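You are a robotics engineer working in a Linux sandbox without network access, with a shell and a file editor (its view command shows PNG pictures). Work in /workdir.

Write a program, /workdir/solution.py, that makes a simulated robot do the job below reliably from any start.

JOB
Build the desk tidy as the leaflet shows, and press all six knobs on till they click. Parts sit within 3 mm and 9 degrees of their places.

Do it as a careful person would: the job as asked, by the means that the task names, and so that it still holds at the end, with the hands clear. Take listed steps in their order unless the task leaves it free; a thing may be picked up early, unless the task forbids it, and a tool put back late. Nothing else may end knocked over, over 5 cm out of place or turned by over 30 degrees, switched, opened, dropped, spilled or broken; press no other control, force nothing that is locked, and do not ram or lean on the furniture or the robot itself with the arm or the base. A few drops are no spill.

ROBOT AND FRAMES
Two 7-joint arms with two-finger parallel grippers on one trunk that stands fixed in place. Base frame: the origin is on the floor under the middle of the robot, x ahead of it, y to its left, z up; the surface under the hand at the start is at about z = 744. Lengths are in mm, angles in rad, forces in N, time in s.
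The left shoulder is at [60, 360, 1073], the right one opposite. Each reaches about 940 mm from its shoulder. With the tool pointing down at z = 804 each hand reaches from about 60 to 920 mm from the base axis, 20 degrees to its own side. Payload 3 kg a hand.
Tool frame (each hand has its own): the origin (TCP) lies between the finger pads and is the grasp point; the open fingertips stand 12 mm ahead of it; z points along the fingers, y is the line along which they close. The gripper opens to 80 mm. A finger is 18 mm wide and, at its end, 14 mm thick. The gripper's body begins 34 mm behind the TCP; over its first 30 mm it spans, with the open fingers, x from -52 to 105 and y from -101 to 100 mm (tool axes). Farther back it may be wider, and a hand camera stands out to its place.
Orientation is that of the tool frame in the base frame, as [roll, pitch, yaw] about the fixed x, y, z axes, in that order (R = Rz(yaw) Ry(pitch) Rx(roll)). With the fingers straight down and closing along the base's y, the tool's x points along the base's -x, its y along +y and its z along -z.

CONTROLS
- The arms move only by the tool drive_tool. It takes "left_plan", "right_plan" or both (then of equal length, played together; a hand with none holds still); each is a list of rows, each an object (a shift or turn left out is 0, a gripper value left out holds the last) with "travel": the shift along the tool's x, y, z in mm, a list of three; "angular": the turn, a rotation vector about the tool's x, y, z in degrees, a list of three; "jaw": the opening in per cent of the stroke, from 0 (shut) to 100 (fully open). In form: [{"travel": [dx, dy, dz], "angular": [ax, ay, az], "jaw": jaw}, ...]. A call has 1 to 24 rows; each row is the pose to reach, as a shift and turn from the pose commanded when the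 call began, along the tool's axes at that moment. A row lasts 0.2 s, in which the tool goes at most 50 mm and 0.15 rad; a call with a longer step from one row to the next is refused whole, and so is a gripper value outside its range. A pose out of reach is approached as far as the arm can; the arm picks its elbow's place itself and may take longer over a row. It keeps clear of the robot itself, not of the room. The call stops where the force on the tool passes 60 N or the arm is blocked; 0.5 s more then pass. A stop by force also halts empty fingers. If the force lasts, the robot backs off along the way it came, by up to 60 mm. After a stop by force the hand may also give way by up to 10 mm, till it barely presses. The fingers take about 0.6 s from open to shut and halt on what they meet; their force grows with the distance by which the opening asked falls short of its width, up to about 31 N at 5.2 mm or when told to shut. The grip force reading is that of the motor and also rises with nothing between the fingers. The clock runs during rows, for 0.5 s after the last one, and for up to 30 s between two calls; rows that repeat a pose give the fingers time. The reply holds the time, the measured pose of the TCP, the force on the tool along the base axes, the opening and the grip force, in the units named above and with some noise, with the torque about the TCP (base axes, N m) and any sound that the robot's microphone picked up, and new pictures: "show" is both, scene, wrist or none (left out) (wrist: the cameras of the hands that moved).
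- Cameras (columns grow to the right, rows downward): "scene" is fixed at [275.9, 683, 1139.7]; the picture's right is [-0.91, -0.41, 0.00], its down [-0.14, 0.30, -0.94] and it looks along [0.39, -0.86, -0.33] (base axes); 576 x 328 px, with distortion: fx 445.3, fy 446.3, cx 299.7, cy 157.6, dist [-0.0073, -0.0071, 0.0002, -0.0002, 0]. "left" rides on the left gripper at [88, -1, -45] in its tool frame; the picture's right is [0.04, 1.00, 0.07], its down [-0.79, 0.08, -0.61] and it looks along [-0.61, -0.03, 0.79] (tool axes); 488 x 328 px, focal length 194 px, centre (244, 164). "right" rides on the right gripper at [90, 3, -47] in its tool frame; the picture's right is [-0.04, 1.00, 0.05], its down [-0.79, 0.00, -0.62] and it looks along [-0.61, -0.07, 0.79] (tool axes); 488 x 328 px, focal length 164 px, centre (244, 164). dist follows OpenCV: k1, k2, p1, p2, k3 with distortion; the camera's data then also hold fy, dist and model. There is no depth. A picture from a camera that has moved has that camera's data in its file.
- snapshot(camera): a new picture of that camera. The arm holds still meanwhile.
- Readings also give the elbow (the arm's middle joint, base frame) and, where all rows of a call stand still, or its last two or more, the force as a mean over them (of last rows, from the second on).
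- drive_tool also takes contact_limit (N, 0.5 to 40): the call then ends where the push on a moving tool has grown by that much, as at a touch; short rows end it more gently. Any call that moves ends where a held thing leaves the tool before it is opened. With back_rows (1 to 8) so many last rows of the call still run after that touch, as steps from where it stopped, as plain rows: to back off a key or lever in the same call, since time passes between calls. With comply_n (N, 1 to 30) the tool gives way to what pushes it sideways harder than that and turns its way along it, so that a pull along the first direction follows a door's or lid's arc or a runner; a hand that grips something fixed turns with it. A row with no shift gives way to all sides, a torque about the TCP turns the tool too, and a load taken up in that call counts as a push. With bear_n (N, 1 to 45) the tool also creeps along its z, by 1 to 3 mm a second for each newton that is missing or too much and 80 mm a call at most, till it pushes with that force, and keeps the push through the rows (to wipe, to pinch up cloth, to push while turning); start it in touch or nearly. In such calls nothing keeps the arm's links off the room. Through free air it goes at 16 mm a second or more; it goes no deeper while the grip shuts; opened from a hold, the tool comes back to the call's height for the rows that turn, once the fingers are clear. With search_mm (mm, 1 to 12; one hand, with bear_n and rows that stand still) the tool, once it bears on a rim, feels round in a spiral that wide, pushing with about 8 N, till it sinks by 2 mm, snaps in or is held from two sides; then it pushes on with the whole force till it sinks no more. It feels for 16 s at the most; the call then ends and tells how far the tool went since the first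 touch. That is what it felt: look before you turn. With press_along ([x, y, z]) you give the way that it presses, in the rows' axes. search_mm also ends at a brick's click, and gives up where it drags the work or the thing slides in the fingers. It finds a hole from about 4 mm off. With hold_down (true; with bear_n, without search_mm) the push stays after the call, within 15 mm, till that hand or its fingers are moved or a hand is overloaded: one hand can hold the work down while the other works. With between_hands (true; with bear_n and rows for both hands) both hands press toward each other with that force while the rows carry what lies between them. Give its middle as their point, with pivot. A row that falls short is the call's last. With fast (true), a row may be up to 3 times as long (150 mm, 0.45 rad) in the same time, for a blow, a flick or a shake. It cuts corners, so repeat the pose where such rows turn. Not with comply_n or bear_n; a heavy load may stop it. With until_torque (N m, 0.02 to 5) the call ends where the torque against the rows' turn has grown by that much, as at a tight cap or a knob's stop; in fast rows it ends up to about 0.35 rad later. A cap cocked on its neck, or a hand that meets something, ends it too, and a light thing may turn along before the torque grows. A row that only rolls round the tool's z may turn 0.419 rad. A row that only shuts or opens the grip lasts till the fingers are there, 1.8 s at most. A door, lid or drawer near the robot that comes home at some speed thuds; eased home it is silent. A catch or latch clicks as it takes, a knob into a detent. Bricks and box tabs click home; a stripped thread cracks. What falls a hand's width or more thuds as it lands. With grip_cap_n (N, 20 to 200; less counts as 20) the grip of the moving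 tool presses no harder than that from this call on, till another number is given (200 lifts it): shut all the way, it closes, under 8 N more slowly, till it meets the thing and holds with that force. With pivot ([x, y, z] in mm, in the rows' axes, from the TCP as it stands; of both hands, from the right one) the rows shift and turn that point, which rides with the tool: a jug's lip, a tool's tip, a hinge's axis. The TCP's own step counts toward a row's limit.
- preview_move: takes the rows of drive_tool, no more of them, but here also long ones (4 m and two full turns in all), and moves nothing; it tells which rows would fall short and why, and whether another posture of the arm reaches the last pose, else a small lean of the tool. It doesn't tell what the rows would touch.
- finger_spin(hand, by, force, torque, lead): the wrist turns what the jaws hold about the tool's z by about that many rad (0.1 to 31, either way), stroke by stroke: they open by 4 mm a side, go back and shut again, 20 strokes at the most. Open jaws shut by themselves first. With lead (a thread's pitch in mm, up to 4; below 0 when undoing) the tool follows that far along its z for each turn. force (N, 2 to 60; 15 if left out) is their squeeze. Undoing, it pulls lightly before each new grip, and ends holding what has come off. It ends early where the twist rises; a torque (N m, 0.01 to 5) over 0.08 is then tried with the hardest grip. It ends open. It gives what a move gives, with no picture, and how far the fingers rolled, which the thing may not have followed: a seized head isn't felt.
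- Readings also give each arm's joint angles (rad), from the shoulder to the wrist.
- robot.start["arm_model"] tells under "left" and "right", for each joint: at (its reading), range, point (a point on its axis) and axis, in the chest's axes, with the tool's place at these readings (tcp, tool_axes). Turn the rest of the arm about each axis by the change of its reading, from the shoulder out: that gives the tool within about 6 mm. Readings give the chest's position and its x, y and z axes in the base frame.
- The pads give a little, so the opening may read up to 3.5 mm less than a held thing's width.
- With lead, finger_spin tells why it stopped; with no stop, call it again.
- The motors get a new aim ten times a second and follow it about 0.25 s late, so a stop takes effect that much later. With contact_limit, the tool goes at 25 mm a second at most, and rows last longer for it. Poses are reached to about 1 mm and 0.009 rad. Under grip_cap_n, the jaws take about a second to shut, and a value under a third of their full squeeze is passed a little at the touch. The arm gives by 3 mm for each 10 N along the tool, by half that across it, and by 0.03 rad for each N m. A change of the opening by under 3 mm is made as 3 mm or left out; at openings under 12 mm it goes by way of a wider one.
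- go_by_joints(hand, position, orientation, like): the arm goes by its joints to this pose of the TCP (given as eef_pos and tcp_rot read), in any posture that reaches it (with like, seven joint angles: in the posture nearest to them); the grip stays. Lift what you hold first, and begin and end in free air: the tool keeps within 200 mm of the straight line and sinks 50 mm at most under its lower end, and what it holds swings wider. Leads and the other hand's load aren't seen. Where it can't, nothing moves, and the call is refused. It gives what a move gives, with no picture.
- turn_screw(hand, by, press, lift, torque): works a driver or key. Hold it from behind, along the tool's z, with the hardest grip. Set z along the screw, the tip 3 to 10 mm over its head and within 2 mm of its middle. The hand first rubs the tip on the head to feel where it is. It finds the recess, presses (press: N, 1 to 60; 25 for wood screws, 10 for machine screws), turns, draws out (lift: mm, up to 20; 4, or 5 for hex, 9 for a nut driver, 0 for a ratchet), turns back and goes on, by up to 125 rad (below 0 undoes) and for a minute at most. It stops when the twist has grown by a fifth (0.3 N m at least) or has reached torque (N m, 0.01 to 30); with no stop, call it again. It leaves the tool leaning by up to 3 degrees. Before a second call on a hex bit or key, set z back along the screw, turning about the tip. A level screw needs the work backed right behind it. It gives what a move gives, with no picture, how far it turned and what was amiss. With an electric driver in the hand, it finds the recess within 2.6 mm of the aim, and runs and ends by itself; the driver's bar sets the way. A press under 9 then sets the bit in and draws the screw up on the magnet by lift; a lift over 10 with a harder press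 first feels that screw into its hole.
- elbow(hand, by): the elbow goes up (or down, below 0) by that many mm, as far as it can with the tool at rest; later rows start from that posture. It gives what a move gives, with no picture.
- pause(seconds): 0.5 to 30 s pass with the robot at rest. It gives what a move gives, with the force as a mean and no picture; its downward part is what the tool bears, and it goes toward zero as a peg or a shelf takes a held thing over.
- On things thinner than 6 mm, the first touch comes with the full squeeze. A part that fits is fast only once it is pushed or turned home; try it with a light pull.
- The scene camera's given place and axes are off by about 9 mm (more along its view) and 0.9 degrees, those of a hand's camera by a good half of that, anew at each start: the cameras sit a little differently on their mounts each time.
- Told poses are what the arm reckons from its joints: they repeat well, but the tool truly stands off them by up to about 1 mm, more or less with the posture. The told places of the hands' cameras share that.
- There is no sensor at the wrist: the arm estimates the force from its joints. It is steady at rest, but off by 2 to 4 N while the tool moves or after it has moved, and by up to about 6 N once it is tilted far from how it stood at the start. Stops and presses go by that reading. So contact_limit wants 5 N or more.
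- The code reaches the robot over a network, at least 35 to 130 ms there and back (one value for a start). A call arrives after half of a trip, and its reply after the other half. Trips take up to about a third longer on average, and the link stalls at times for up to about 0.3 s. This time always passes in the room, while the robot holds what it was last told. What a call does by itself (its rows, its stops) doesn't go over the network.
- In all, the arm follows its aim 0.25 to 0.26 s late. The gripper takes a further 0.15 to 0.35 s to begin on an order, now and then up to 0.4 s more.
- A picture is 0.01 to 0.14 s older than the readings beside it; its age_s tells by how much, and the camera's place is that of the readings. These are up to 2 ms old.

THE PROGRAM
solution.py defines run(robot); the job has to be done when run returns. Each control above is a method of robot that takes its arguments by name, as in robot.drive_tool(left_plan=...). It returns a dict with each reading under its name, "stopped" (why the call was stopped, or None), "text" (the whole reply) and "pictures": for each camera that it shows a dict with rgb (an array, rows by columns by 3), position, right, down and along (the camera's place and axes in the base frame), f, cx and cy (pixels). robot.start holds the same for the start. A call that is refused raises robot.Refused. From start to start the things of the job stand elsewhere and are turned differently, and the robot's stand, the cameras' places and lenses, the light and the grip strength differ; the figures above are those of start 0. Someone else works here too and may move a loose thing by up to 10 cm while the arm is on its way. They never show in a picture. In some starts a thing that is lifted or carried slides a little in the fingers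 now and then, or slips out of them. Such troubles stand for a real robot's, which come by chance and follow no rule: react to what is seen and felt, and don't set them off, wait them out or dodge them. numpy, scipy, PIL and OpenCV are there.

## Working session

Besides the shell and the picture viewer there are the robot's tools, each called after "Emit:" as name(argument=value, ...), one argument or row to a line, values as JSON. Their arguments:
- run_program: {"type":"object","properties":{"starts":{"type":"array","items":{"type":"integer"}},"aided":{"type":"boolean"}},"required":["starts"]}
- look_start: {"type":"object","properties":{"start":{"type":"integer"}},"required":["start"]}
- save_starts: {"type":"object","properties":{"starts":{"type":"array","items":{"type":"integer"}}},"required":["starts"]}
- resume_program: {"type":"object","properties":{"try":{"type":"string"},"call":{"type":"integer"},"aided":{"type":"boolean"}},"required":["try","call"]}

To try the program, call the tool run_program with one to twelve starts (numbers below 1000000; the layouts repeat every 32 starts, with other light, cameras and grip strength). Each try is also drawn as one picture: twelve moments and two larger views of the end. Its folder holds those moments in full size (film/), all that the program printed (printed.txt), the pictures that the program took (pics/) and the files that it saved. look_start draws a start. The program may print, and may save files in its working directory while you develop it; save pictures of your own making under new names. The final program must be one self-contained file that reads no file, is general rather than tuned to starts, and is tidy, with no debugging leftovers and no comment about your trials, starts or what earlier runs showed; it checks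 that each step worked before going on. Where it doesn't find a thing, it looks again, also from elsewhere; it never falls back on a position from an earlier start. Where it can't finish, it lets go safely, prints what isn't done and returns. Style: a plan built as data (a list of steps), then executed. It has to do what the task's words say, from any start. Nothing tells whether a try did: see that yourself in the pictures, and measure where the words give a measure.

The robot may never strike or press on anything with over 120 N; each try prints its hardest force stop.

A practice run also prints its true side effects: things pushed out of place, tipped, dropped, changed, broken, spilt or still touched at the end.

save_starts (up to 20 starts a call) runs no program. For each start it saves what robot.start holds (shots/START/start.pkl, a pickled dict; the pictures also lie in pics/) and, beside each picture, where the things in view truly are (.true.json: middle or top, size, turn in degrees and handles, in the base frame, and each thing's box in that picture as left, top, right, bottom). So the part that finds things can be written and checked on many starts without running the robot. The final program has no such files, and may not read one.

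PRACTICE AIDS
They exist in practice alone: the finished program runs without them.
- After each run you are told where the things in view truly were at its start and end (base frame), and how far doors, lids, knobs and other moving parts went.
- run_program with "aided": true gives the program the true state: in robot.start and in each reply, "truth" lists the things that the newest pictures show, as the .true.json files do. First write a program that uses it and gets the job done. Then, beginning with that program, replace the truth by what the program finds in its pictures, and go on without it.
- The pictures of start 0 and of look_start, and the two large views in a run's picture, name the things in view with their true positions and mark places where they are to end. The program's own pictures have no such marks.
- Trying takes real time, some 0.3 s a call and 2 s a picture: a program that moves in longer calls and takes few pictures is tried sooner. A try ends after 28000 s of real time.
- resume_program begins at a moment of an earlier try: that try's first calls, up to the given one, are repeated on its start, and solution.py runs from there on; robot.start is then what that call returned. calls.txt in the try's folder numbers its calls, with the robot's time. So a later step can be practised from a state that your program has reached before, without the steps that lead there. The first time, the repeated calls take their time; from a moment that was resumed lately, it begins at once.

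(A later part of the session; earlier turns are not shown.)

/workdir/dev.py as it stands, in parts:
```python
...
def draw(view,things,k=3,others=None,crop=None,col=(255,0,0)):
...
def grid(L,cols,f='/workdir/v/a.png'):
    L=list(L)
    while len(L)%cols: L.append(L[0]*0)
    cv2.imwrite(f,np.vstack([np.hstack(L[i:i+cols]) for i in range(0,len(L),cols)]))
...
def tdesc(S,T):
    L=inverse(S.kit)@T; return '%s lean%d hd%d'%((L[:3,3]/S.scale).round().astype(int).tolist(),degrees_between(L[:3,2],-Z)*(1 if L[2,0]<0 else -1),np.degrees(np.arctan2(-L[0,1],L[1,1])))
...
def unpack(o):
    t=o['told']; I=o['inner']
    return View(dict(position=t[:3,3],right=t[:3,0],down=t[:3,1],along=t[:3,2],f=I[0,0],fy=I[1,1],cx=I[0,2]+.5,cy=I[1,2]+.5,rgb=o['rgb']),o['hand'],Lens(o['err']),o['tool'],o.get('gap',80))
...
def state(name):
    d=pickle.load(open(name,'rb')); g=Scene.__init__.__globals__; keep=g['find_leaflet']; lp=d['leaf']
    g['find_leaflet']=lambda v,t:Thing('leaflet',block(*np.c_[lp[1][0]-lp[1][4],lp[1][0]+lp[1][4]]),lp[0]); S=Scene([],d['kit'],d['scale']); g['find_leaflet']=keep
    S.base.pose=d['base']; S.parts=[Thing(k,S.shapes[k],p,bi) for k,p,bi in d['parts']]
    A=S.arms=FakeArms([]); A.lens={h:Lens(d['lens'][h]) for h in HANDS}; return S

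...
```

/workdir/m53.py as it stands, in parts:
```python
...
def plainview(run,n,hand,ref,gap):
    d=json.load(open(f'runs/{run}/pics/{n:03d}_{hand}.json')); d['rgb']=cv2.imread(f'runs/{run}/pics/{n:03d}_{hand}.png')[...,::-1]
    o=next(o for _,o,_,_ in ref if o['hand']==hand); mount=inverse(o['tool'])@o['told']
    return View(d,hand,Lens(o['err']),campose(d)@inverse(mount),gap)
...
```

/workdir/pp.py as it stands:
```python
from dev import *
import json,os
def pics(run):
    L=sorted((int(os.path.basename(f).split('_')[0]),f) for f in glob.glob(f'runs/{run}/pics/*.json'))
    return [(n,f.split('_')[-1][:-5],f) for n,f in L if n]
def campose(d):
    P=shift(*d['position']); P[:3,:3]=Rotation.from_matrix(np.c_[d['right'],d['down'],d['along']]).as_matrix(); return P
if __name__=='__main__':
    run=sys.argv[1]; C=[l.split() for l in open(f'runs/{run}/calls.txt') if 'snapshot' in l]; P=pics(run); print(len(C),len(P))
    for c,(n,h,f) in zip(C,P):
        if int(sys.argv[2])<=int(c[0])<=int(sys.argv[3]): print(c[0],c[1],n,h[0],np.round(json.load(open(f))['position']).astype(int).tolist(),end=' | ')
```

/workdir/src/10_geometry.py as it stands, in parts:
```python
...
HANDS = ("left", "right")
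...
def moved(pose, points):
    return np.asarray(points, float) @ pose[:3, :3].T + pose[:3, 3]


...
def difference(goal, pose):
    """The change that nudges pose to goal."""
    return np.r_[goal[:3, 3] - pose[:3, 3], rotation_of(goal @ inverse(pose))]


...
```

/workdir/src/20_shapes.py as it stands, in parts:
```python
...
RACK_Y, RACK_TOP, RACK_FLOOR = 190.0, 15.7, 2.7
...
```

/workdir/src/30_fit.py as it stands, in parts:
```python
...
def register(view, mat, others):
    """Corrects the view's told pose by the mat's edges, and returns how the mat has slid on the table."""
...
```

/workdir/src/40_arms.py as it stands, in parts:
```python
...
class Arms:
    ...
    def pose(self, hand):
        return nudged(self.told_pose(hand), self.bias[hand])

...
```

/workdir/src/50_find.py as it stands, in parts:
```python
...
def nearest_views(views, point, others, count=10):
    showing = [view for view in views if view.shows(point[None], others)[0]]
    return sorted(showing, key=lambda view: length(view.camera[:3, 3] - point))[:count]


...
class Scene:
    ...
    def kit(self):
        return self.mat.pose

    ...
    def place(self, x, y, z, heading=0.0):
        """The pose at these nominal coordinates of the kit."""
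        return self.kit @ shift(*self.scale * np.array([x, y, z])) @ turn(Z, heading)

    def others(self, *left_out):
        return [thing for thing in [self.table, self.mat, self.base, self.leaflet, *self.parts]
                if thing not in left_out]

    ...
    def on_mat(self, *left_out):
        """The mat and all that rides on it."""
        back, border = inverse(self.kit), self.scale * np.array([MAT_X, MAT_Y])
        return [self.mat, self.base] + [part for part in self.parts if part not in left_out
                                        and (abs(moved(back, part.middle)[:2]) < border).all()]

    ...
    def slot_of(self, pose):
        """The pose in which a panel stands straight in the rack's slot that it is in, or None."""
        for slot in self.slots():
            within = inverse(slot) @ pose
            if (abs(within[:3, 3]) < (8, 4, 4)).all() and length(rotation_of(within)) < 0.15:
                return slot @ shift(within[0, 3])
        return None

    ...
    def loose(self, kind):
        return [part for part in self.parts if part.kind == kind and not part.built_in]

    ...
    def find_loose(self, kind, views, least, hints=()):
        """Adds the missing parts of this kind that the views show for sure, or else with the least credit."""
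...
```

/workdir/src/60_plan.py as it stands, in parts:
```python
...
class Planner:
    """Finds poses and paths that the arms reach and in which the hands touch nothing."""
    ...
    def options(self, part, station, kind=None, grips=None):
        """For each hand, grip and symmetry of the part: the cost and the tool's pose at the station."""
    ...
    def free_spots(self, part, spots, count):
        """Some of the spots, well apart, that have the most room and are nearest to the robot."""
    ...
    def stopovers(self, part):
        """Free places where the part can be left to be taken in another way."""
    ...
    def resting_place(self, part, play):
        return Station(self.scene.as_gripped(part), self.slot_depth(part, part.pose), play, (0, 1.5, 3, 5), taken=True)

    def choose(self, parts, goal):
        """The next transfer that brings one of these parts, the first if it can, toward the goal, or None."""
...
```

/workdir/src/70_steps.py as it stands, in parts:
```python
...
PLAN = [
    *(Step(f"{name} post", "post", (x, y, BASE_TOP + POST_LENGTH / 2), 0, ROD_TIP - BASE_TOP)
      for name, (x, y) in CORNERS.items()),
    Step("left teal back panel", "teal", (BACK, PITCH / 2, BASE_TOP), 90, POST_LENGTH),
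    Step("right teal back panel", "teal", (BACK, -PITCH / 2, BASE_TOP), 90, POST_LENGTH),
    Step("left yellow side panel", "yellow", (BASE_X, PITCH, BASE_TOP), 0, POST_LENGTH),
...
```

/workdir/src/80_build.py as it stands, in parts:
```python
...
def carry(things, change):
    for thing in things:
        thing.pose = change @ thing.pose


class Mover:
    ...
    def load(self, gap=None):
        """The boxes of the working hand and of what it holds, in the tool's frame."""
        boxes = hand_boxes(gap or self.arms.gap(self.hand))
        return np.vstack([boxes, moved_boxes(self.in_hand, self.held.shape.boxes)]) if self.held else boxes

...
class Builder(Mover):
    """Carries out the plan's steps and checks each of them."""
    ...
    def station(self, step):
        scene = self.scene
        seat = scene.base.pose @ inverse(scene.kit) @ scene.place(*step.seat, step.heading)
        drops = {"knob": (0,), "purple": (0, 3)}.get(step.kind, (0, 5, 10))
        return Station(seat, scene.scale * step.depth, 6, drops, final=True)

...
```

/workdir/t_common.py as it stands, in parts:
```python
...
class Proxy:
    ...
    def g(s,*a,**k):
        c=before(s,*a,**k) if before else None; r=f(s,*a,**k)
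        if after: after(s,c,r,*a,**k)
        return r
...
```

```bash
cd /workdir && grep -E "RAKE|STEP [0-5] | pick|force|kit 0" runs/032_start1001/printed.txt | head -48 | cut -c1-150; cat m33.py; cat kits.py; ls runs/032_start1001/film
```

```text
STEP 0 back middle post call 68
 RAKE post@[182, 68, 14] z[-0.9, 0.1, -0.4] y0.01 ('left', '[182, 68, 39] lean0 hd-14', array([-0., 25., -0.]))
 RAKE post@[185, 77, 1] z[1.0, -0.0, -0.0] y0.0 ('left', '[161, 77, 26] lean-19 hd0', array([-48.,  13.,  -0.]))
  #101 kit 0.63 0.96/159 [-5.6  -1.29  0.72]
 RAKE post@[192, 74, 1] z[1.0, -0.0, -0.0] y0.0 ('left', '[198, 76, 25] lean10 hd14', array([-36., -35.,   0.]))
  #122 kit 0.95 0.95/199 [-3.59 -2.02  0.22]
 RAKE post@[185, 52, 1] z[1.0, -0.0, 0.0] y0.0 ('left', '[179, 50, 25] lean-9 hd14', array([-50.,   1.,  -0.]))
 pick right 1.9 [-65, 88, 72] lean10 hd-22 -> [85, 0, 84] lean9 hd0  t=405
STEP 1 back left post call 171
 RAKE post@[185, 51, 1] z[1.0, -0.0, -0.0] y0.0 ('left', '[182, 50, 26] lean-19 hd14', array([-50.,   1.,  -0.]))
 RAKE post@[186, 45, 1] z[-1.0, 0.1, -0.0] y0.0 ('left', '[186, 45, 24] lean0 hd-151', array([ -0., -25.,   0.]))
 RAKE post@[186, 38, 1] z[-1.0, 0.1, -0.0] y0.0 ('left', '[186, 38, 24] lean0 hd-31', array([ 7., 24., -0.]))
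 RAKE post@[189, 49, 1] z[-1.0, 0.1, 0.0] y0.0 ('left', '[189, 49, 24] lean0 hd-31', array([ 0., 25., -0.]))
 pick left 1.6 [93, 308, 72] lean0 hd27 -> [85, 70, 84] lean0 hd0  t=746
STEP 2 back right post call 274
 RAKE post@[188, 64, 1] z[-1.0, 0.1, -0.0] y0.0 ('left', '[188, 64, 24] lean0 hd-151', array([ -1., -25.,   0.]))
 RAKE post@[188, 50, 1] z[-1.0, 0.1, -0.0] y0.0 ('left', '[188, 50, 24] lean0 hd-151', array([ -0., -25.,   0.]))
 RAKE post@[187, 39, 1] z[-1.0, 0.1, 0.0] y0.0 ('left', '[187, 39, 24] lean0 hd-151', array([ -0., -25.,   0.]))
 RAKE post@[187, 30, 1] z[-1.0, 0.1, 0.0] y0.0 ('left', '[187, 30, 24] lean0 hd-151', array([ 0., 25., -0.]))
 pick right 1.6 [37, -290, 72] lean0 hd43 -> [85, -70, 84] lean0 hd0  t=1072
STEP 3 front middle post call 376
 RAKE post@[187, 37, 1] z[-1.0, 0.1, 0.0] y0.0 ('left', '[187, 37, 24] lean0 hd-151', array([ 0., 25., -0.]))
 RAKE post@[186, 44, 1] z[-1.0, 0.1, -0.0] y0.0 ('left', '[167, 47, 24] lean0 hd-151', array([  6., -24.,   0.]))
 RAKE post@[188, 40, 1] z[-1.0, 0.1, -0.0] y0.0 ('left', '[188, 40, 24] lean0 hd-1', array([-50.,   1.,  -0.]))
 RAKE post@[185, 44, 1] z[1.0, 0.0, -0.0] y0.0 ('left', '[165, 44, 24] lean0 hd-151', array([22., 12.,  0.]))
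 pick right 1.6 [-145, -52, 62] lean0 hd0 -> [15, 0, 84] lean0 hd0  t=1409
 pick right 1.6 [-154, 32, 62] lean0 hd-10 -> [15, 0, 84] lean0 hd0  t=1456
STEP 4 front right post call 500
 pick left 14.6 [168, 46, 14] lean20 hd0 -> [6, -70, 74] lean-69 hd179  t=1499
STEP 5 front left post call 522
 pick right 1.7 [-156, -53, 62] lean0 hd0 -> [15, 70, 84] lean0 hd0  t=1542
    #533 {'stopped': 'stopped in row 1 (right hand): the force on the tool passed its limit at 60 N (the readings are from after the stop); the comman
 pick left 1.8 [30, 189, 72] lean0 hd-90 -> [85, 35, 81] lean0 hd-89  t=1584
 pick left 1.6 [90, 189, 72] lean0 hd-90 -> [85, -35, 81] lean0 hd-89  t=1623
 pick left 2.9 [-30, -190, 50] lean0 hd-90 -> [50, 70, 59] lean0 hd0  t=1661
 pick right 2.9 [90, -190, 50] lean0 hd90 -> [50, -70, 59] lean0 hd0  t=1696
 pick right 4.5 [-90, 189, 63] lean0 hd90 -> [50, -35, 66] lean0 hd90  t=1738
 pick right 4.6 [-30, 190, 65] lean0 hd89 -> [50, 1, 79] lean0 hd0  t=1778
 pick left 4.7 [-90, -190, 42] lean0 hd-90 -> [15, 35, 61] lean0 hd-89  t=1813
 pick right 4.7 [30, -190, 42] lean0 hd90 -> [15, -35, 61] lean0 hd90  t=1854
 pick right 3.4 [-59, 24, 14] lean0 hd-12 -> [85, 1, 106] lean0 hd90  t=1894
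 pick left 3.3 [22, 324, 16] lean-14 hd25 -> [85, 71, 108] lean-15 hd-89  t=1925
 pick left 2.7 [-82, -254, 14] lean0 hd-61 -> [86, -71, 106] lean0 hd0  t=1984
 pick right 2.6 [54, -349, 4] lean0 hd94 -> [15, 0, 106] lean0 hd90  t=2043
 pick left 2.7 [-141, -268, 14] lean0 hd-135 -> [16, -70, 106] lean0 hd-89  t=2113
 RAKE knob@[-149, 222, -2] z[-0.0, 0.0, 1.0] y0.0 ('right', '[-149, 222, 19] lean0 hd88', array([-6., 24., -0.]))
 pick right 4.4 [-156, 227, 11] lean14 hd174 -> [15, 70, 108] lean15 hd90  t=2206
from dev import *
f=sys.argv[1]; S=state(f); P=Planner(S,S.arms); st=PLAN[int(f.split('_')[-2])]
b=Builder.__new__(Builder); b.scene=S; goal=b.station(st)
for part in S.loose(st.kind):
    t0=time.time(); start=Station(S.as_gripped(part),0,6,(0,1.5,3,5),taken=True); c=P.options(part,start)[0].min(2); G=P.grips[part.kind]
    print(tdesc(S,part.pose),len(G),'start feasible',(c<np.inf).sum(1))
    stops=P.stopovers(part); C=np.array([P.options(part,s)[0].min(2) for s in stops]); edge=np.array([g.width>30 for g in G])
    print(' stops',len(stops),'rack edge feasible',[(x[:,edge]<np.inf).sum() for x,s in zip(C,stops) if s.depth],'common',[((x+c)<np.inf).sum() for x in C],time.time()-t0)
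    if len(sys.argv)>2: why(S,P,part,start.pose,6)
t=P.choose(S.loose(st.kind),goal); print(t and (t.hand,t.cost,tdesc(S,t.start.pose@t.take),tdesc(S,t.end.pose@t.leave)))
if not t:
    t0=time.time(); r=P.rake(part); print('rake',r and (r[0],tdesc(S,r[1]),(r[2]@S.kit[:3,:3]).round()),time.time()-t0)
import json,numpy as np
def truth(s):
    th={}
    for c in ['scene','left','right']:
        for t in json.load(open(f'/workdir/shots/{s}/pics/000_{c}.true.json'))['things']: th[(t['name'],tuple(t['centre']))]=t
    return list(th.values())
def kit(T):
    P=np.array([t['centre'][:2] for t in T if 'panel' in t['name'] or 'divider' in t['name']])
    c=P.mean(0); u=np.linalg.svd(P-c)[2][0]; u*=np.sign(u[1]); yaw=np.arctan2(-u[0],u[1])
    L=(P-c)@np.array([[np.cos(yaw),-np.sin(yaw)],[np.sin(yaw),np.cos(yaw)]])
    return c,yaw,L
if __name__=='__main__':
  for s in range(32):
    T=truth(s); c,yaw,L=kit(T)
    R=np.array([[np.cos(yaw),-np.sin(yaw)],[np.sin(yaw),np.cos(yaw)]])
    sc=np.abs(L[:,1]).mean()/177.5
    d=lambda p,y:int(np.hypot(*(c+R@np.array(p)*sc-[60,y])))
    print(s,c.round(),round(np.degrees(yaw),1),np.abs(L[:,1]).mean().round(1),np.abs(L[:,0]).mean().round(1),[t['size'][2] for t in T if 'post' in t['name']][0],'backrods L',[d([66,y],360) for y in(64,0,-64)],'R',[d([66,y],-360) for y in(64,0,-64)],'Lrack L',[d([x,177],360) for x in(-84,84)],'R',d([-84,177],-360),'Rrack R',[d([x,-177],-360) for x in(-84,84)],'L',d([-84,-177],360))
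00_0s.png
01_37s.png
02_79s.png
03_179s.png
04_302s.png
05_478s.png
06_671s.png
07_1034s.png
08_1372s.png
09_1692s.png
10_1977s.png
11_2253s.png
```

```bash
cd /workdir && cat > m54.py <<'E'
from dev import *
S=state(sys.argv[1]); V=[unpack(o) for o in pickle.load(open(sys.argv[1].rsplit('/',1)[0]+'/sv.pkl','rb'))[0]]
P=Planner(S,S.arms); p=min(S.loose('post'),key=P.urgency)
W=nearest_views(V,p.middle+8*Z,[],4)
grid([draw(v,[p],3,S.others(),crop=560) for v in W],2)
print(inverse(S.kit)@S.leaflet.pose, S.kit)
E
python m54.py runs/032_start1001/state_0_68.pkl
```

```text
[[  0.5    0.09  -0.86 201.89]
 [ -0.04   1.     0.08 130.37]
 [  0.87  -0.     0.5  -10.77]
 [  0.     0.     0.     1.  ]] [[  0.97  -0.25   0.   612.82]
 [  0.25   0.97  -0.   102.14]
 [ -0.     0.     1.   754.37]
 [  0.     0.     0.     1.  ]]
```

View /workdir/v/a.png

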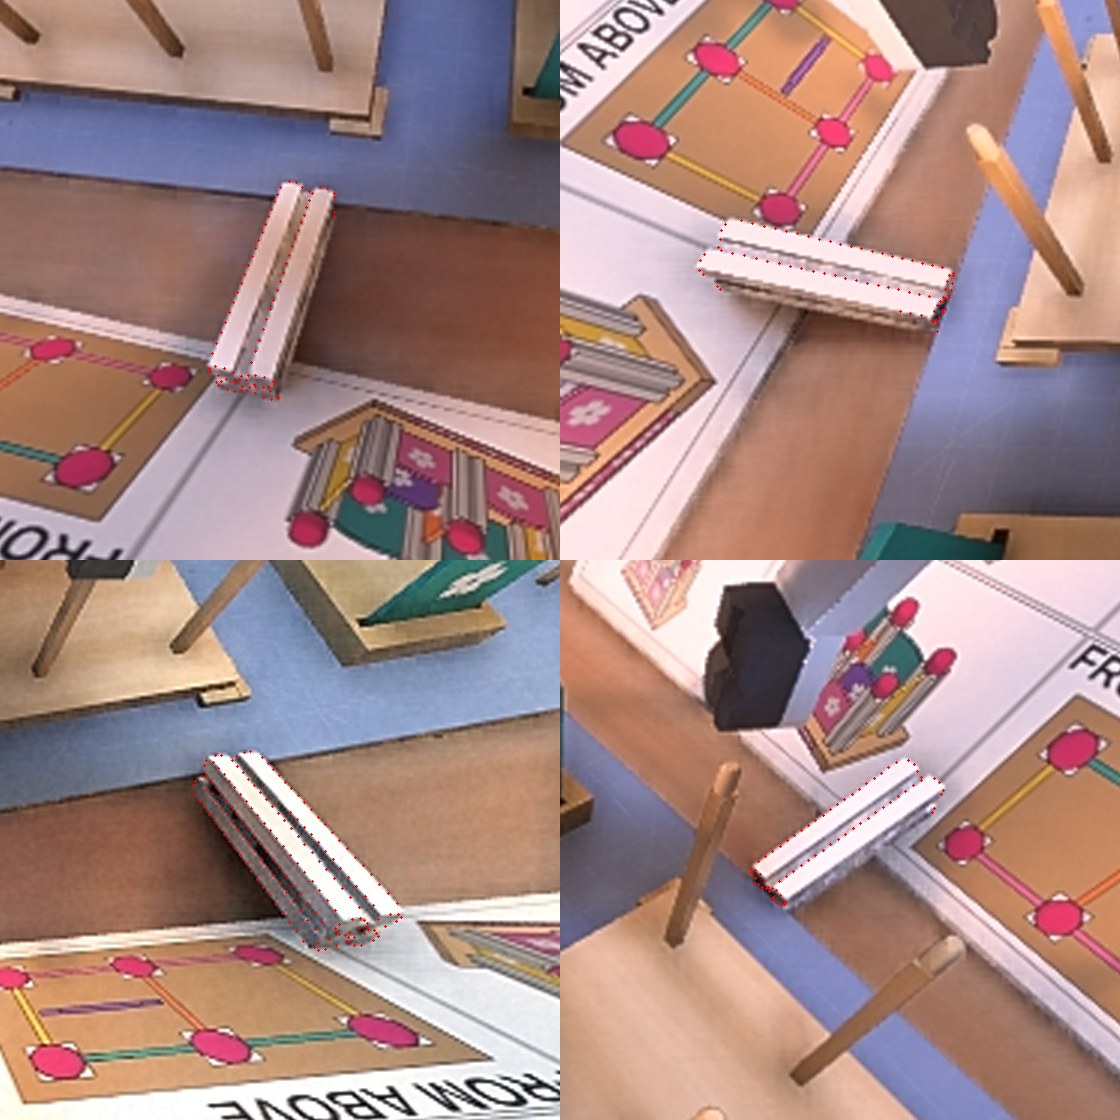

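```bash
cd /workdir && cat > m55.py <<'E'
from dev import *
f=sys.argv[1]; S=state(f); P=Planner(S,S.arms); st=PLAN[int(f.split('_')[-2])]
b=Builder.__new__(Builder); b.scene=S; goal=b.station(st)
part=min(S.loose(st.kind),key=P.urgency); G=P.grips[part.kind]
def gd(g): return '(z%d t%d)'%(g.tool[2,3],np.degrees(np.arctan2(-g.tool[0,2],-g.tool[2,2])))
for play in (14,6):
    c,T=P.options(part,P.resting_place(part,play)); cm=c.min(2)
    print('play',play,[(HANDS[h][0],gd(G[g]),round(float(cm[h,g]),1)) for h,g in zip(*np.nonzero(cm<np.inf))][:30])
cg=P.options(part,goal)[0].min(2); print('goal',[(cg[h]<np.inf).sum() for h in (0,1)])
for s in P.stopovers(part):
    x=P.options(part,s)[0].min(2); print(tdesc(S,s.pose),(x<np.inf).sum(1),'from start',round((x+cm).min(),1),'to goal',round((x+cg).min(),1))
t=P.choose([part],goal); print(t and (t.hand,t.cost,tdesc(S,t.start.pose@t.take),tdesc(S,t.end.pose@t.leave)))
E
python m55.py runs/032_start1001/state_0_68.pkl; python m55.py runs/032_start1001/state_1_171.pkl; python -c "
from dev import *
S=state('runs/032_start1001/state_0_68.pkl')
print([(p.kind,(moved(inverse(S.kit),p.middle)/S.scale).round().astype(int).tolist()) for p in S.parts if p.kind in('post','knob')])"
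```

```text
play 14 [('l', '(z30 t-90)', 10.1), ('l', '(z30 t-90)', 8.8), ('l', '(z32 t-80)', 8.2), ('l', '(z28 t110)', 9.4), ('l', '(z27 t110)', 8.4), ('l', '(z27 t119)', 15.7), ('l', '(z25 t119)', 12.8), ('l', '(z33 t-74)', 16.0), ('l', '(z24 t-90)', 8.8), ('l', '(z24 t-90)', 8.5), ('l', '(z25 t-80)', 7.7), ('l', '(z26 t-80)', 7.1), ('l', '(z27 t-70)', 7.1), ('l', '(z24 t90)', 7.3), ('l', '(z22 t110)', 8.7), ('l', '(z21 t110)', 7.7), ('l', '(z26 t-74)', 15.2), ('l', '(z27 t-74)', 11.0), ('l', '(z17 t-100)', 6.4), ('l', '(z16 t-100)', 2.8), ('l', '(z15 t-100)', 3.6), ('l', '(z17 t-90)', 9.1), ('l', '(z17 t-90)', 8.8), ('l', '(z17 t-90)', 8.9), ('l', '(z17 t-80)', 7.8), ('l', '(z18 t-80)', 7.3), ('l', '(z19 t-80)', 7.3), ('l', '(z17 t90)', 8.0), ('l', '(z17 t90)', 3.3), ('l', '(z17 t100)', 14.2)]
play 6 [('l', '(z30 t-90)', 9.8), ('l', '(z30 t-90)', 8.6), ('l', '(z32 t-80)', 8.0), ('l', '(z28 t110)', 9.4), ('l', '(z27 t110)', 8.4), ('l', '(z27 t119)', 15.7), ('l', '(z25 t119)', 12.8), ('l', '(z33 t-74)', 15.8), ('l', '(z24 t-90)', 10.4), ('l', '(z24 t-90)', 8.7), ('l', '(z24 t-90)', 8.5), ('l', '(z25 t-80)', 7.6), ('l', '(z26 t-80)', 7.1), ('l', '(z27 t-70)', 7.1), ('l', '(z24 t90)', 7.3), ('l', '(z22 t110)', 8.7), ('l', '(z21 t110)', 7.7), ('l', '(z26 t-74)', 15.0), ('l', '(z27 t-74)', 10.9), ('l', '(z17 t-100)', 6.4), ('l', '(z16 t-100)', 2.8), ('l', '(z15 t-100)', 3.6), ('l', '(z17 t-90)', 9.0), ('l', '(z17 t-90)', 8.8), ('l', '(z17 t-90)', 8.9), ('l', '(z17 t-80)', 7.6), ('l', '(z18 t-80)', 7.3), ('l', '(z19 t-80)', 7.3), ('l', '(z17 t90)', 8.0), ('l', '(z17 t90)', 3.3)]
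goal [np.int64(56), np.int64(53)]
None
play 14 [('l', '(z36 t-100)', 3.3), ('l', '(z28 t-110)', 5.8), ('l', '(z27 t-110)', 4.7), ('l', '(z30 t-100)', 5.7), ('l', '(z29 t-100)', 4.3), ('l', '(z28 t-100)', 3.8), ('l', '(z30 t-90)', 7.8), ('l', '(z30 t-90)', 4.6), ('l', '(z30 t-90)', 2.1), ('l', '(z32 t80)', 5.3), ('l', '(z30 t90)', 3.0), ('l', '(z29 t100)', 9.2), ('l', '(z28 t100)', 5.2), ('l', '(z28 t110)', 5.9), ('l', '(z27 t110)', 4.8), ('l', '(z22 t-110)', 5.8), ('l', '(z21 t-110)', 4.8), ('l', '(z24 t-100)', 5.7), ('l', '(z23 t-100)', 4.3), ('l', '(z22 t-100)', 3.8), ('l', '(z24 t-90)', 2.4), ('l', '(z24 t-90)', 0.8), ('l', '(z24 t-90)', 0.8), ('l', '(z24 t-80)', 6.9), ('l', '(z25 t-80)', 8.7), ('l', '(z26 t-80)', 11.9), ('l', '(z24 t80)', 3.6), ('l', '(z25 t80)', 2.1), ('l', '(z26 t80)', 1.8), ('l', '(z24 t90)', 5.6)]
play 6 [('l', '(z36 t-100)', 3.3), ('l', '(z28 t-110)', 5.7), ('l', '(z27 t-110)', 4.7), ('l', '(z30 t-100)', 5.7), ('l', '(z29 t-100)', 4.3), ('l', '(z28 t-100)', 3.8), ('l', '(z30 t-90)', 7.8), ('l', '(z30 t-90)', 4.6), ('l', '(z30 t-90)', 2.1), ('l', '(z32 t-80)', 10.0), ('l', '(z32 t80)', 5.3), ('l', '(z30 t90)', 3.0), ('l', '(z28 t100)', 5.2), ('l', '(z28 t110)', 5.9), ('l', '(z27 t110)', 4.8), ('l', '(z22 t-110)', 5.8), ('l', '(z21 t-110)', 4.8), ('l', '(z24 t-100)', 5.7), ('l', '(z23 t-100)', 4.3), ('l', '(z22 t-100)', 3.8), ('l', '(z24 t-90)', 2.4), ('l', '(z24 t-90)', 0.8), ('l', '(z24 t-90)', 0.8), ('l', '(z24 t-80)', 6.9), ('l', '(z25 t-80)', 8.6), ('l', '(z26 t-80)', 11.8), ('l', '(z24 t80)', 3.6), ('l', '(z25 t80)', 2.1), ('l', '(z26 t80)', 1.8), ('l', '(z24 t90)', 5.6)]
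goal [np.int64(76), np.int64(42)]
None
[('post', [37, -291, 39]), ('post', [-162, -59, 29]), ('post', [-65, 88, 39]), ('post', [93, 308, 39]), ('post', [-175, 24, 29]), ('post', [182, 68, 14]), ('knob', [22, 324, 8]), ('knob', [-59, 24, 8]), ('knob', [-174, 215, -2]), ('knob', [-141, -268, 8]), ('knob', [-82, -254, 8]), ('knob', [46, -350, -2])]
```

```bash
cd /workdir && python - <<'E'
from dev import *
import os
for d in sorted(glob.glob('runs/02[5-9]_*')+glob.glob('runs/03[02]_*')):
    f=sorted(glob.glob(d+'/state_0_*.pkl'))
    if not f: continue
    S=state(f[0]); P=Planner.__new__(Planner); P.scene=S
    n=len(P.free_spots(S.loose('post')[0],[(x, y, 0) for x in range(-105, 106, 21) for y in range(-290, 291, 20)],4))
    print(d[5:].replace('_start',':'),(S.kit[:2,2]*1000).round(1).tolist(),n,S.kit[:2,3].round().astype(int).tolist(),int(np.degrees(np.arctan2(S.kit[1,0],S.kit[0,0]))),end=' | ')
E
sed -n 1,217p src/20_shapes.py | sed -n '95,217p'
```

```text
025:165 [-0.6, -1.9] 4 [619, -214] -13 | 025:167 [0.2, 0.1] 4 [700, 12] 1 | 025:168 [-1.1, 0.0] 4 [698, 54] 2 | 025:171 [0.6, 1.2] 4 [659, -74] 2 | 025:172 [-1.5, -0.3] 4 [674, -65] 3 | 025:174 [1.1, 1.3] 4 [646, -112] -14 | 025:175 [-0.8, 0.4] 4 [620, -25] 0 | 025:176 [0.2, 0.6] 4 [592, -155] -6 | 026:177 [-1.3, -1.0] 4 [631, 38] 13 | 026:178 [0.3, 0.0] 4 [513, -179] -7 | 026:180 [-1.4, 0.0] 4 [566, 21] 7 | 026:181 [0.6, -1.3] 4 [672, -99] -4 | 026:182 [0.2, -2.2] 4 [637, 8] 0 | 026:183 [1.9, -1.8] 4 [508, -176] -14 | 026:184 [0.7, 0.1] 4 [677, -55] 1 | 026:185 [0.4, -0.9] 4 [662, -111] 0 | 026:188 [-0.0, -1.4] 4 [615, 38] 7 | 026:204 [1.2, -1.1] 4 [673, -58] 4 | 028:160 [-1.0, -0.3] 4 [699, -66] -10 | 028:162 [1.7, -0.0] 4 [675, 134] 4 | 028:163 [0.1, -0.1] 4 [586, -67] -12 | 028:164 [0.4, 0.8] 4 [536, 5] -7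 | 028:166 [-2.1, 0.4] 4 [628, 7] 4 | 028:236 [-0.7, 1.1] 4 [673, -66] 3 | 028:268 [-0.5, -0.2] 4 [672, -66] 3 | 029:169 [-0.1, -0.1] 4 [613, 102] 14 | 029:170 [-1.6, -0.2] 4 [662, 145] 9 | 029:173 [0.4, -0.9] 4 [610, 38] 4 | 029:179 [0.0, -0.7] 4 [607, -6] -6 | 029:186 [1.4, 0.5] 4 [617, 19] -5 | 029:187 [0.9, 1.2] 4 [677, -25] 1 | 029:189 [1.9, 0.8] 4 [523, -42] -5 | 029:190 [0.3, 0.4] 4 [640, 44] 5 | 029:191 [1.7, -0.3] 4 [706, -111] -14 | 029:193 [1.8, 2.6] 4 [596, -6] 5 | 030:169 [-0.1, -0.1] 4 [614, 101] 14 | 030:201 [2.4, -0.5] 4 [613, 101] 14 | 030:218 [0.4, -1.0] 4 [618, 19] -5 | 030:223 [-0.7, 1.5] 4 [706, -112] -14 | 030:233 [-1.1, 0.0] 4 [614, 101] 14 | 030:300 [-0.5, -1.1] 4 [673, -65] 3 | 032:1001 [3.1, -2.1] 0 [606, 101] 15 | 032:1005 [-0.4, 0.1] 4 [610, 38] 4 | 032:1008 [1.4, 2.1] 4 [591, -155] -6 | 032:1011 [-1.2, 1.0] 4 [607, -6] -6 |     sides = np.roll(ring, -1, 0) - ring
    normals, widths = unit(np.cross(sides, Z)), length(sides)
    marks = []
    for i, corner in enumerate(ring):
        for height, normal in [(high, Z), (low, -Z)][:1 + foot]:
            marks += edge(corner + height * Z, corner + sides[i] + height * Z, (normals[i], normal),
                          (high - low, 20), spacing)
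        if cross(normals[i - 1], normals[i])[2] > 0.5 and high - low > spacing:
            marks += edge(corner + low * Z, corner + high * Z, (normals[i - 1], normals[i]),
                          (widths[i - 1], widths[i]), 1.5 * spacing)
    return marks


def block(xs, ys, zs, spacing=None, foot=True):
    """A cuboid; with no spacing it only hides things and stands in the way."""
    outline = [(xs[0], ys[0]), (xs[1], ys[0]), (xs[1], ys[1]), (xs[0], ys[1])]
    marks = prism_marks(outline, *zs, spacing, foot) if spacing else []
    return Shape(marks, [corners(box(xs, ys, zs))], [box(xs, ys, zs)])


def around(middle, half):
    return middle - half, middle + half


def post_shape():
    half, lip, floor, bore, end = POST_WIDTH / 2, 2.6, 6.5, 3.5, POST_LENGTH / 2
    side = [(half, -half), (half, -lip), (floor, -lip), (floor, lip), (half, lip)]
    quarters = [turn(Z, 90 * i) for i in range(4)]
    outline = np.vstack([side @ quarter[:2, :2].T for quarter in quarters])
    mouth = Shape(block(around(0, bore), around(0, bore), (end - 1, end), 2, False).marks)
    mouth.marks[:, 2] = Z
    solids = [corners(box((lip, half), (lip, half), (-end, end), quarter)) for quarter in quarters]
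    solids.append(corners(box(around(0, floor), around(0, floor), (-end, end))))
    body = Shape(prism_marks(outline, -end, end, 2.5), solids,
                 [box(around(0, half), around(0, half), (-end, end))])
    return body + mouth + mouth.placed(turn(X, 180))


def panel_shape(outline):
    half = PANEL_THICKNESS / 2
    ring = np.array(outline, float)
    solid = [(x, y, z) for x, y in ring for z in (-half, half)]
    top = ring[ring[:, 1] > 20][::-1]
    cuts = np.linspace(ring[:, 0].min(), ring[:, 0].max(), 5)
    boxes = [box(span, (0, np.interp(span, *top.T).max()), (-half, half)) for span in zip(cuts, cuts[1:])]
    marks = np.array(prism_marks(ring, -half, half, 2.5))
    tips = Shape(marks[abs(marks[:, 1, 2]) > 0.5])
    shape = sum((tips.placed(shift(z=z)) for z in (-0.8, -0.4, 0.4, 0.8)), Shape(marks, [solid], boxes))
    return shape.placed(turn(X, 90))


def knob_shape():
    angles = np.linspace(0, 2 * np.pi, 12, endpoint=False)
    solid = [(r * np.cos(a), r * np.sin(a), z) for r, z in KNOB_PROFILE for a in angles]
    half = KNOB_WIDTH / 2
    boxes = [box(around(0, half), around(0, 0.42 * half), around(0, KNOB_HEIGHT / 2), turn(Z, a))
             for a in (0, 45, 90, 135)]
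    return Shape([], [solid], boxes)


def mat_shape():
    """The mat with its two racks and its pegs."""
    shape = block(around(0, MAT_X), around(0, MAT_Y), (-MAT_THICKNESS, 0), 12, False)
    for side in (1, -1):
        shape += block(around(0, 104.7), around(side * RACK_Y, 36), (0, RACK_TOP), 8)
        for x in (-75, 0, 75):
            shape += block(around(x, 2.5), around(side * 284, 2.5), (0, 13))
    return shape


def base_shape():
    """The tidy's base with its slot and its six rods."""
    shape = block(around(BASE_X, 57), around(0, 92), (0, BASE_TOP), 5, False)
    slot = block(around(BASE_X, 2.2), around(-PITCH / 2, 18.6), (BASE_TOP - 1, BASE_TOP), 3, False).marks
    slot[:, 2] = Z
    shape += Shape(slot, [], [box(around(BASE_X, 63), around(0, 98), (0, 7))])
    for x, y in RODS:
        rod = block(around(x, 2.9), around(y, 2.9), (BASE_TOP, ROD_TIP), 2.5, False)
        shape += Shape(rod.marks[rod.marks[:, 0, 2] < ROD_SHOULDER - 1], rod.solids, rod.boxes)
    return shape


FINGER = (block((-9, 9), (0, 14), (-7, 12)) + block((-11, 11), (11, 26.5), (-35, -23.5))
          + block((-10, 10), (-12, 0), (-22, 0)).placed(shift(0, 14, -5.5) @ turn(X, 34.5)))
BETWEEN_PADS = np.array([box((-9, 9), (-50, 50), (-7, 12))])
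PALM = block((-21, 21), (-102, 102), (-72, -33))
# The gripper's body, the arm's last link, and the camera on its bracket.
WRIST = np.array([
    box((-21, 21), (-102, 102), (-100, -34)),
    box((-32, 32), (-102, 102), (-115, -75)),
    box((-53, -20), (-18, 18), (-82, -44)),
    *(box(around(0, x), around(0, y), (-260, -107)) for x, y in ((45, 20), (37, 37), (20, 45))),
    box((-85, 0), (0, 85), (-150, -105)),
    box((0, 62), (-8, 8), (-8, 8), shift(28, 0, -93) @ turn(Y, -21)),
    box((-14, 14), (-14, 14), (-14, 14), shift(94, 0, -67) @ turn(Y, -38)),
])


def hand_boxes(gap):
    """The boxes of a hand with this opening, in the tool's frame."""
    return np.vstack([*(moved_boxes(turn(Z, a) @ shift(y=gap / 2), FINGER.boxes) for a in (0, 180)), WRIST])


@dataclass(eq=False)
class Thing:
    kind: str
    shape: Shape
    pose: np.ndarray
    built_in: bool = False

    @property
    def position(self):
        return self.pose[:3, 3]

    @property
    def middle(self):
        return self.boxes[:, 0].mean(0)

    @property
    def boxes(self):
        return moved_boxes(self.pose, self.shape.boxes)
```

```bash
cd /workdir
python pp.py 031_start1008 955 1040 | cut -c1-1500; cat > m56.py <<'E'
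from m53 import *
ref=pickle.load(open('runs/032_start1008/views.pkl','rb'))
S=state(glob.glob('runs/032_start1008/state_7_*.pkl')[0])
p=S.loose('teal')[0]; S.parts.remove(p); slot=S.place(-90,190,RACK_FLOOR,90)
V=[plainview('031_start1008',n,'left',ref,80) for n in (1093,1095,1097,1099,1101)]
for v in V:
    ch=register(v,S.mat,S.others()); carry(S.on_mat(),ch); print(difference(ch@S.kit,S.kit))
S.find_loose('teal',V,.78,[]); print(S.log)
for q in S.loose('teal'): print(inverse(slot)@q.pose, S.slot_of(q.pose) is not None)
for n in (325,1107,1109):
    v=plainview('031_start1008',n,'right',ref,18); ch=register(v,S.mat,S.others()); print(n,difference(ch@S.kit,S.kit)); print(inverse(slot)@v.tool)
E
python m56.py
```

```text
492 492
955 2193.9 1019 l [404, 32, 983] | 957 2197.5 1021 l [485, -83, 972] | 959 2201.2 1023 l [492, 32, 1032] | 965 2218.9 1029 l [490, 83, 1001] | 967 2222.6 1031 l [424, 165, 1001] | 969 2226.0 1033 l [569, 236, 1000] | 971 2229.4 1035 l [680, 148, 987] | 974 2236.2 1038 l [830, 132, 982] | 976 2239.1 1040 l [806, -75, 973] | 978 2241.5 1042 l [715, -84, 946] | 980 2245.7 1044 l [623, 6, 947] | 982 2249.9 1046 l [526, -77, 948] | 984 2253.6 1048 l [563, -165, 946] | 986 2256.4 1050 l [578, -104, 1002] | 988 2260.0 1052 l [433, -47, 1013] | 990 2265.1 1054 l [532, 30, 1002] | 992 2269.5 1056 l [639, 42, 974] | 994 2272.3 1058 l [490, 57, 1081] | 998 2311.9 1063 r [462, -54, 944] | 1000 2314.3 1065 r [518, -54, 894] | 1006 2328.6 1071 l [636, 74, 964] | 1008 2332.7 1073 l [507, 153, 973] | 1010 2336.7 1075 l [402, 32, 982] | 1012 2340.4 1077 l [484, -83, 972] | 1014 2344.0 1079 l [493, 32, 1032] | 1020 2365.9 1085 r [462, -52, 945] | 1022 2368.3 1087 r [518, -54, 895] | 1028 2382.6 1093 l [636, 74, 964] | 1030 2386.6 1095 l [507, 153, 973] | 1032 2390.7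 1097 l [403, 32, 982] | 1034 2394.3 1099 l [484, -82, 972] | 1036 2397.9 1101 l [493, 31, 1032] | 
[-0.33  0.37 -0.   -0.   -0.   -0.  ]
[ 0.03  0.46 -0.    0.    0.    0.  ]
[-0.39 -0.17  0.    0.    0.    0.  ]
[ 0.26  0.08 -0.   -0.   -0.   -0.  ]
[-0.15 -0.01  0.    0.    0.    0.  ]
[('teal', 0, np.float32(0.6781141)), ('teal', 0, np.float32(0.79805255)), ('teal', 0, np.float32(0.14104053)), ('teal', 0, np.float32(0.16935255)), ('teal', 0, np.float32(0.50940007)), ('teal', 0, 0.0), ('teal', 0, 0.0), ('teal', 0, np.float32(0.4747275)), ('teal', 0, 0.0), ('teal', 0, 0.0), ('teal', 0, 0.0), ('teal', 0, np.float32(0.05)), ('teal', 0, np.float32(0.225)), ('teal', 0, np.float32(0.4215611)), ('teal', 0, 0.0)]
[[-1.   -0.   -0.02  3.82]
 [-0.   -1.    0.09 -0.07]
 [-0.02  0.09  1.   -2.17]
 [ 0.    0.    0.    1.  ]] True
325 [ 0.45 -0.5   0.   -0.   -0.   -0.  ]
[[-1.    0.   -0.   -0.24]
 [ 0.    1.    0.    0.61]
 [ 0.    0.   -1.   87.84]
 [ 0.    0.    0.    1.  ]]
1107 [ 0.31 -0.61  0.   -0.   -0.   -0.  ]
[[ -1.     0.     0.02   2.56]
 [ -0.     0.98  -0.19   4.72]
 [ -0.02  -0.19  -0.98 142.79]
 [  0.     0.     0.     1.  ]]
1109 [ 0.47 -0.42  0.   -0.   -0.   -0.  ]
[[-1.    0.02  0.01  3.06]
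 [ 0.02  0.98 -0.19  3.47]
 [-0.02 -0.19 -0.98 85.24]
 [ 0.    0.    0.    1.  ]]
```

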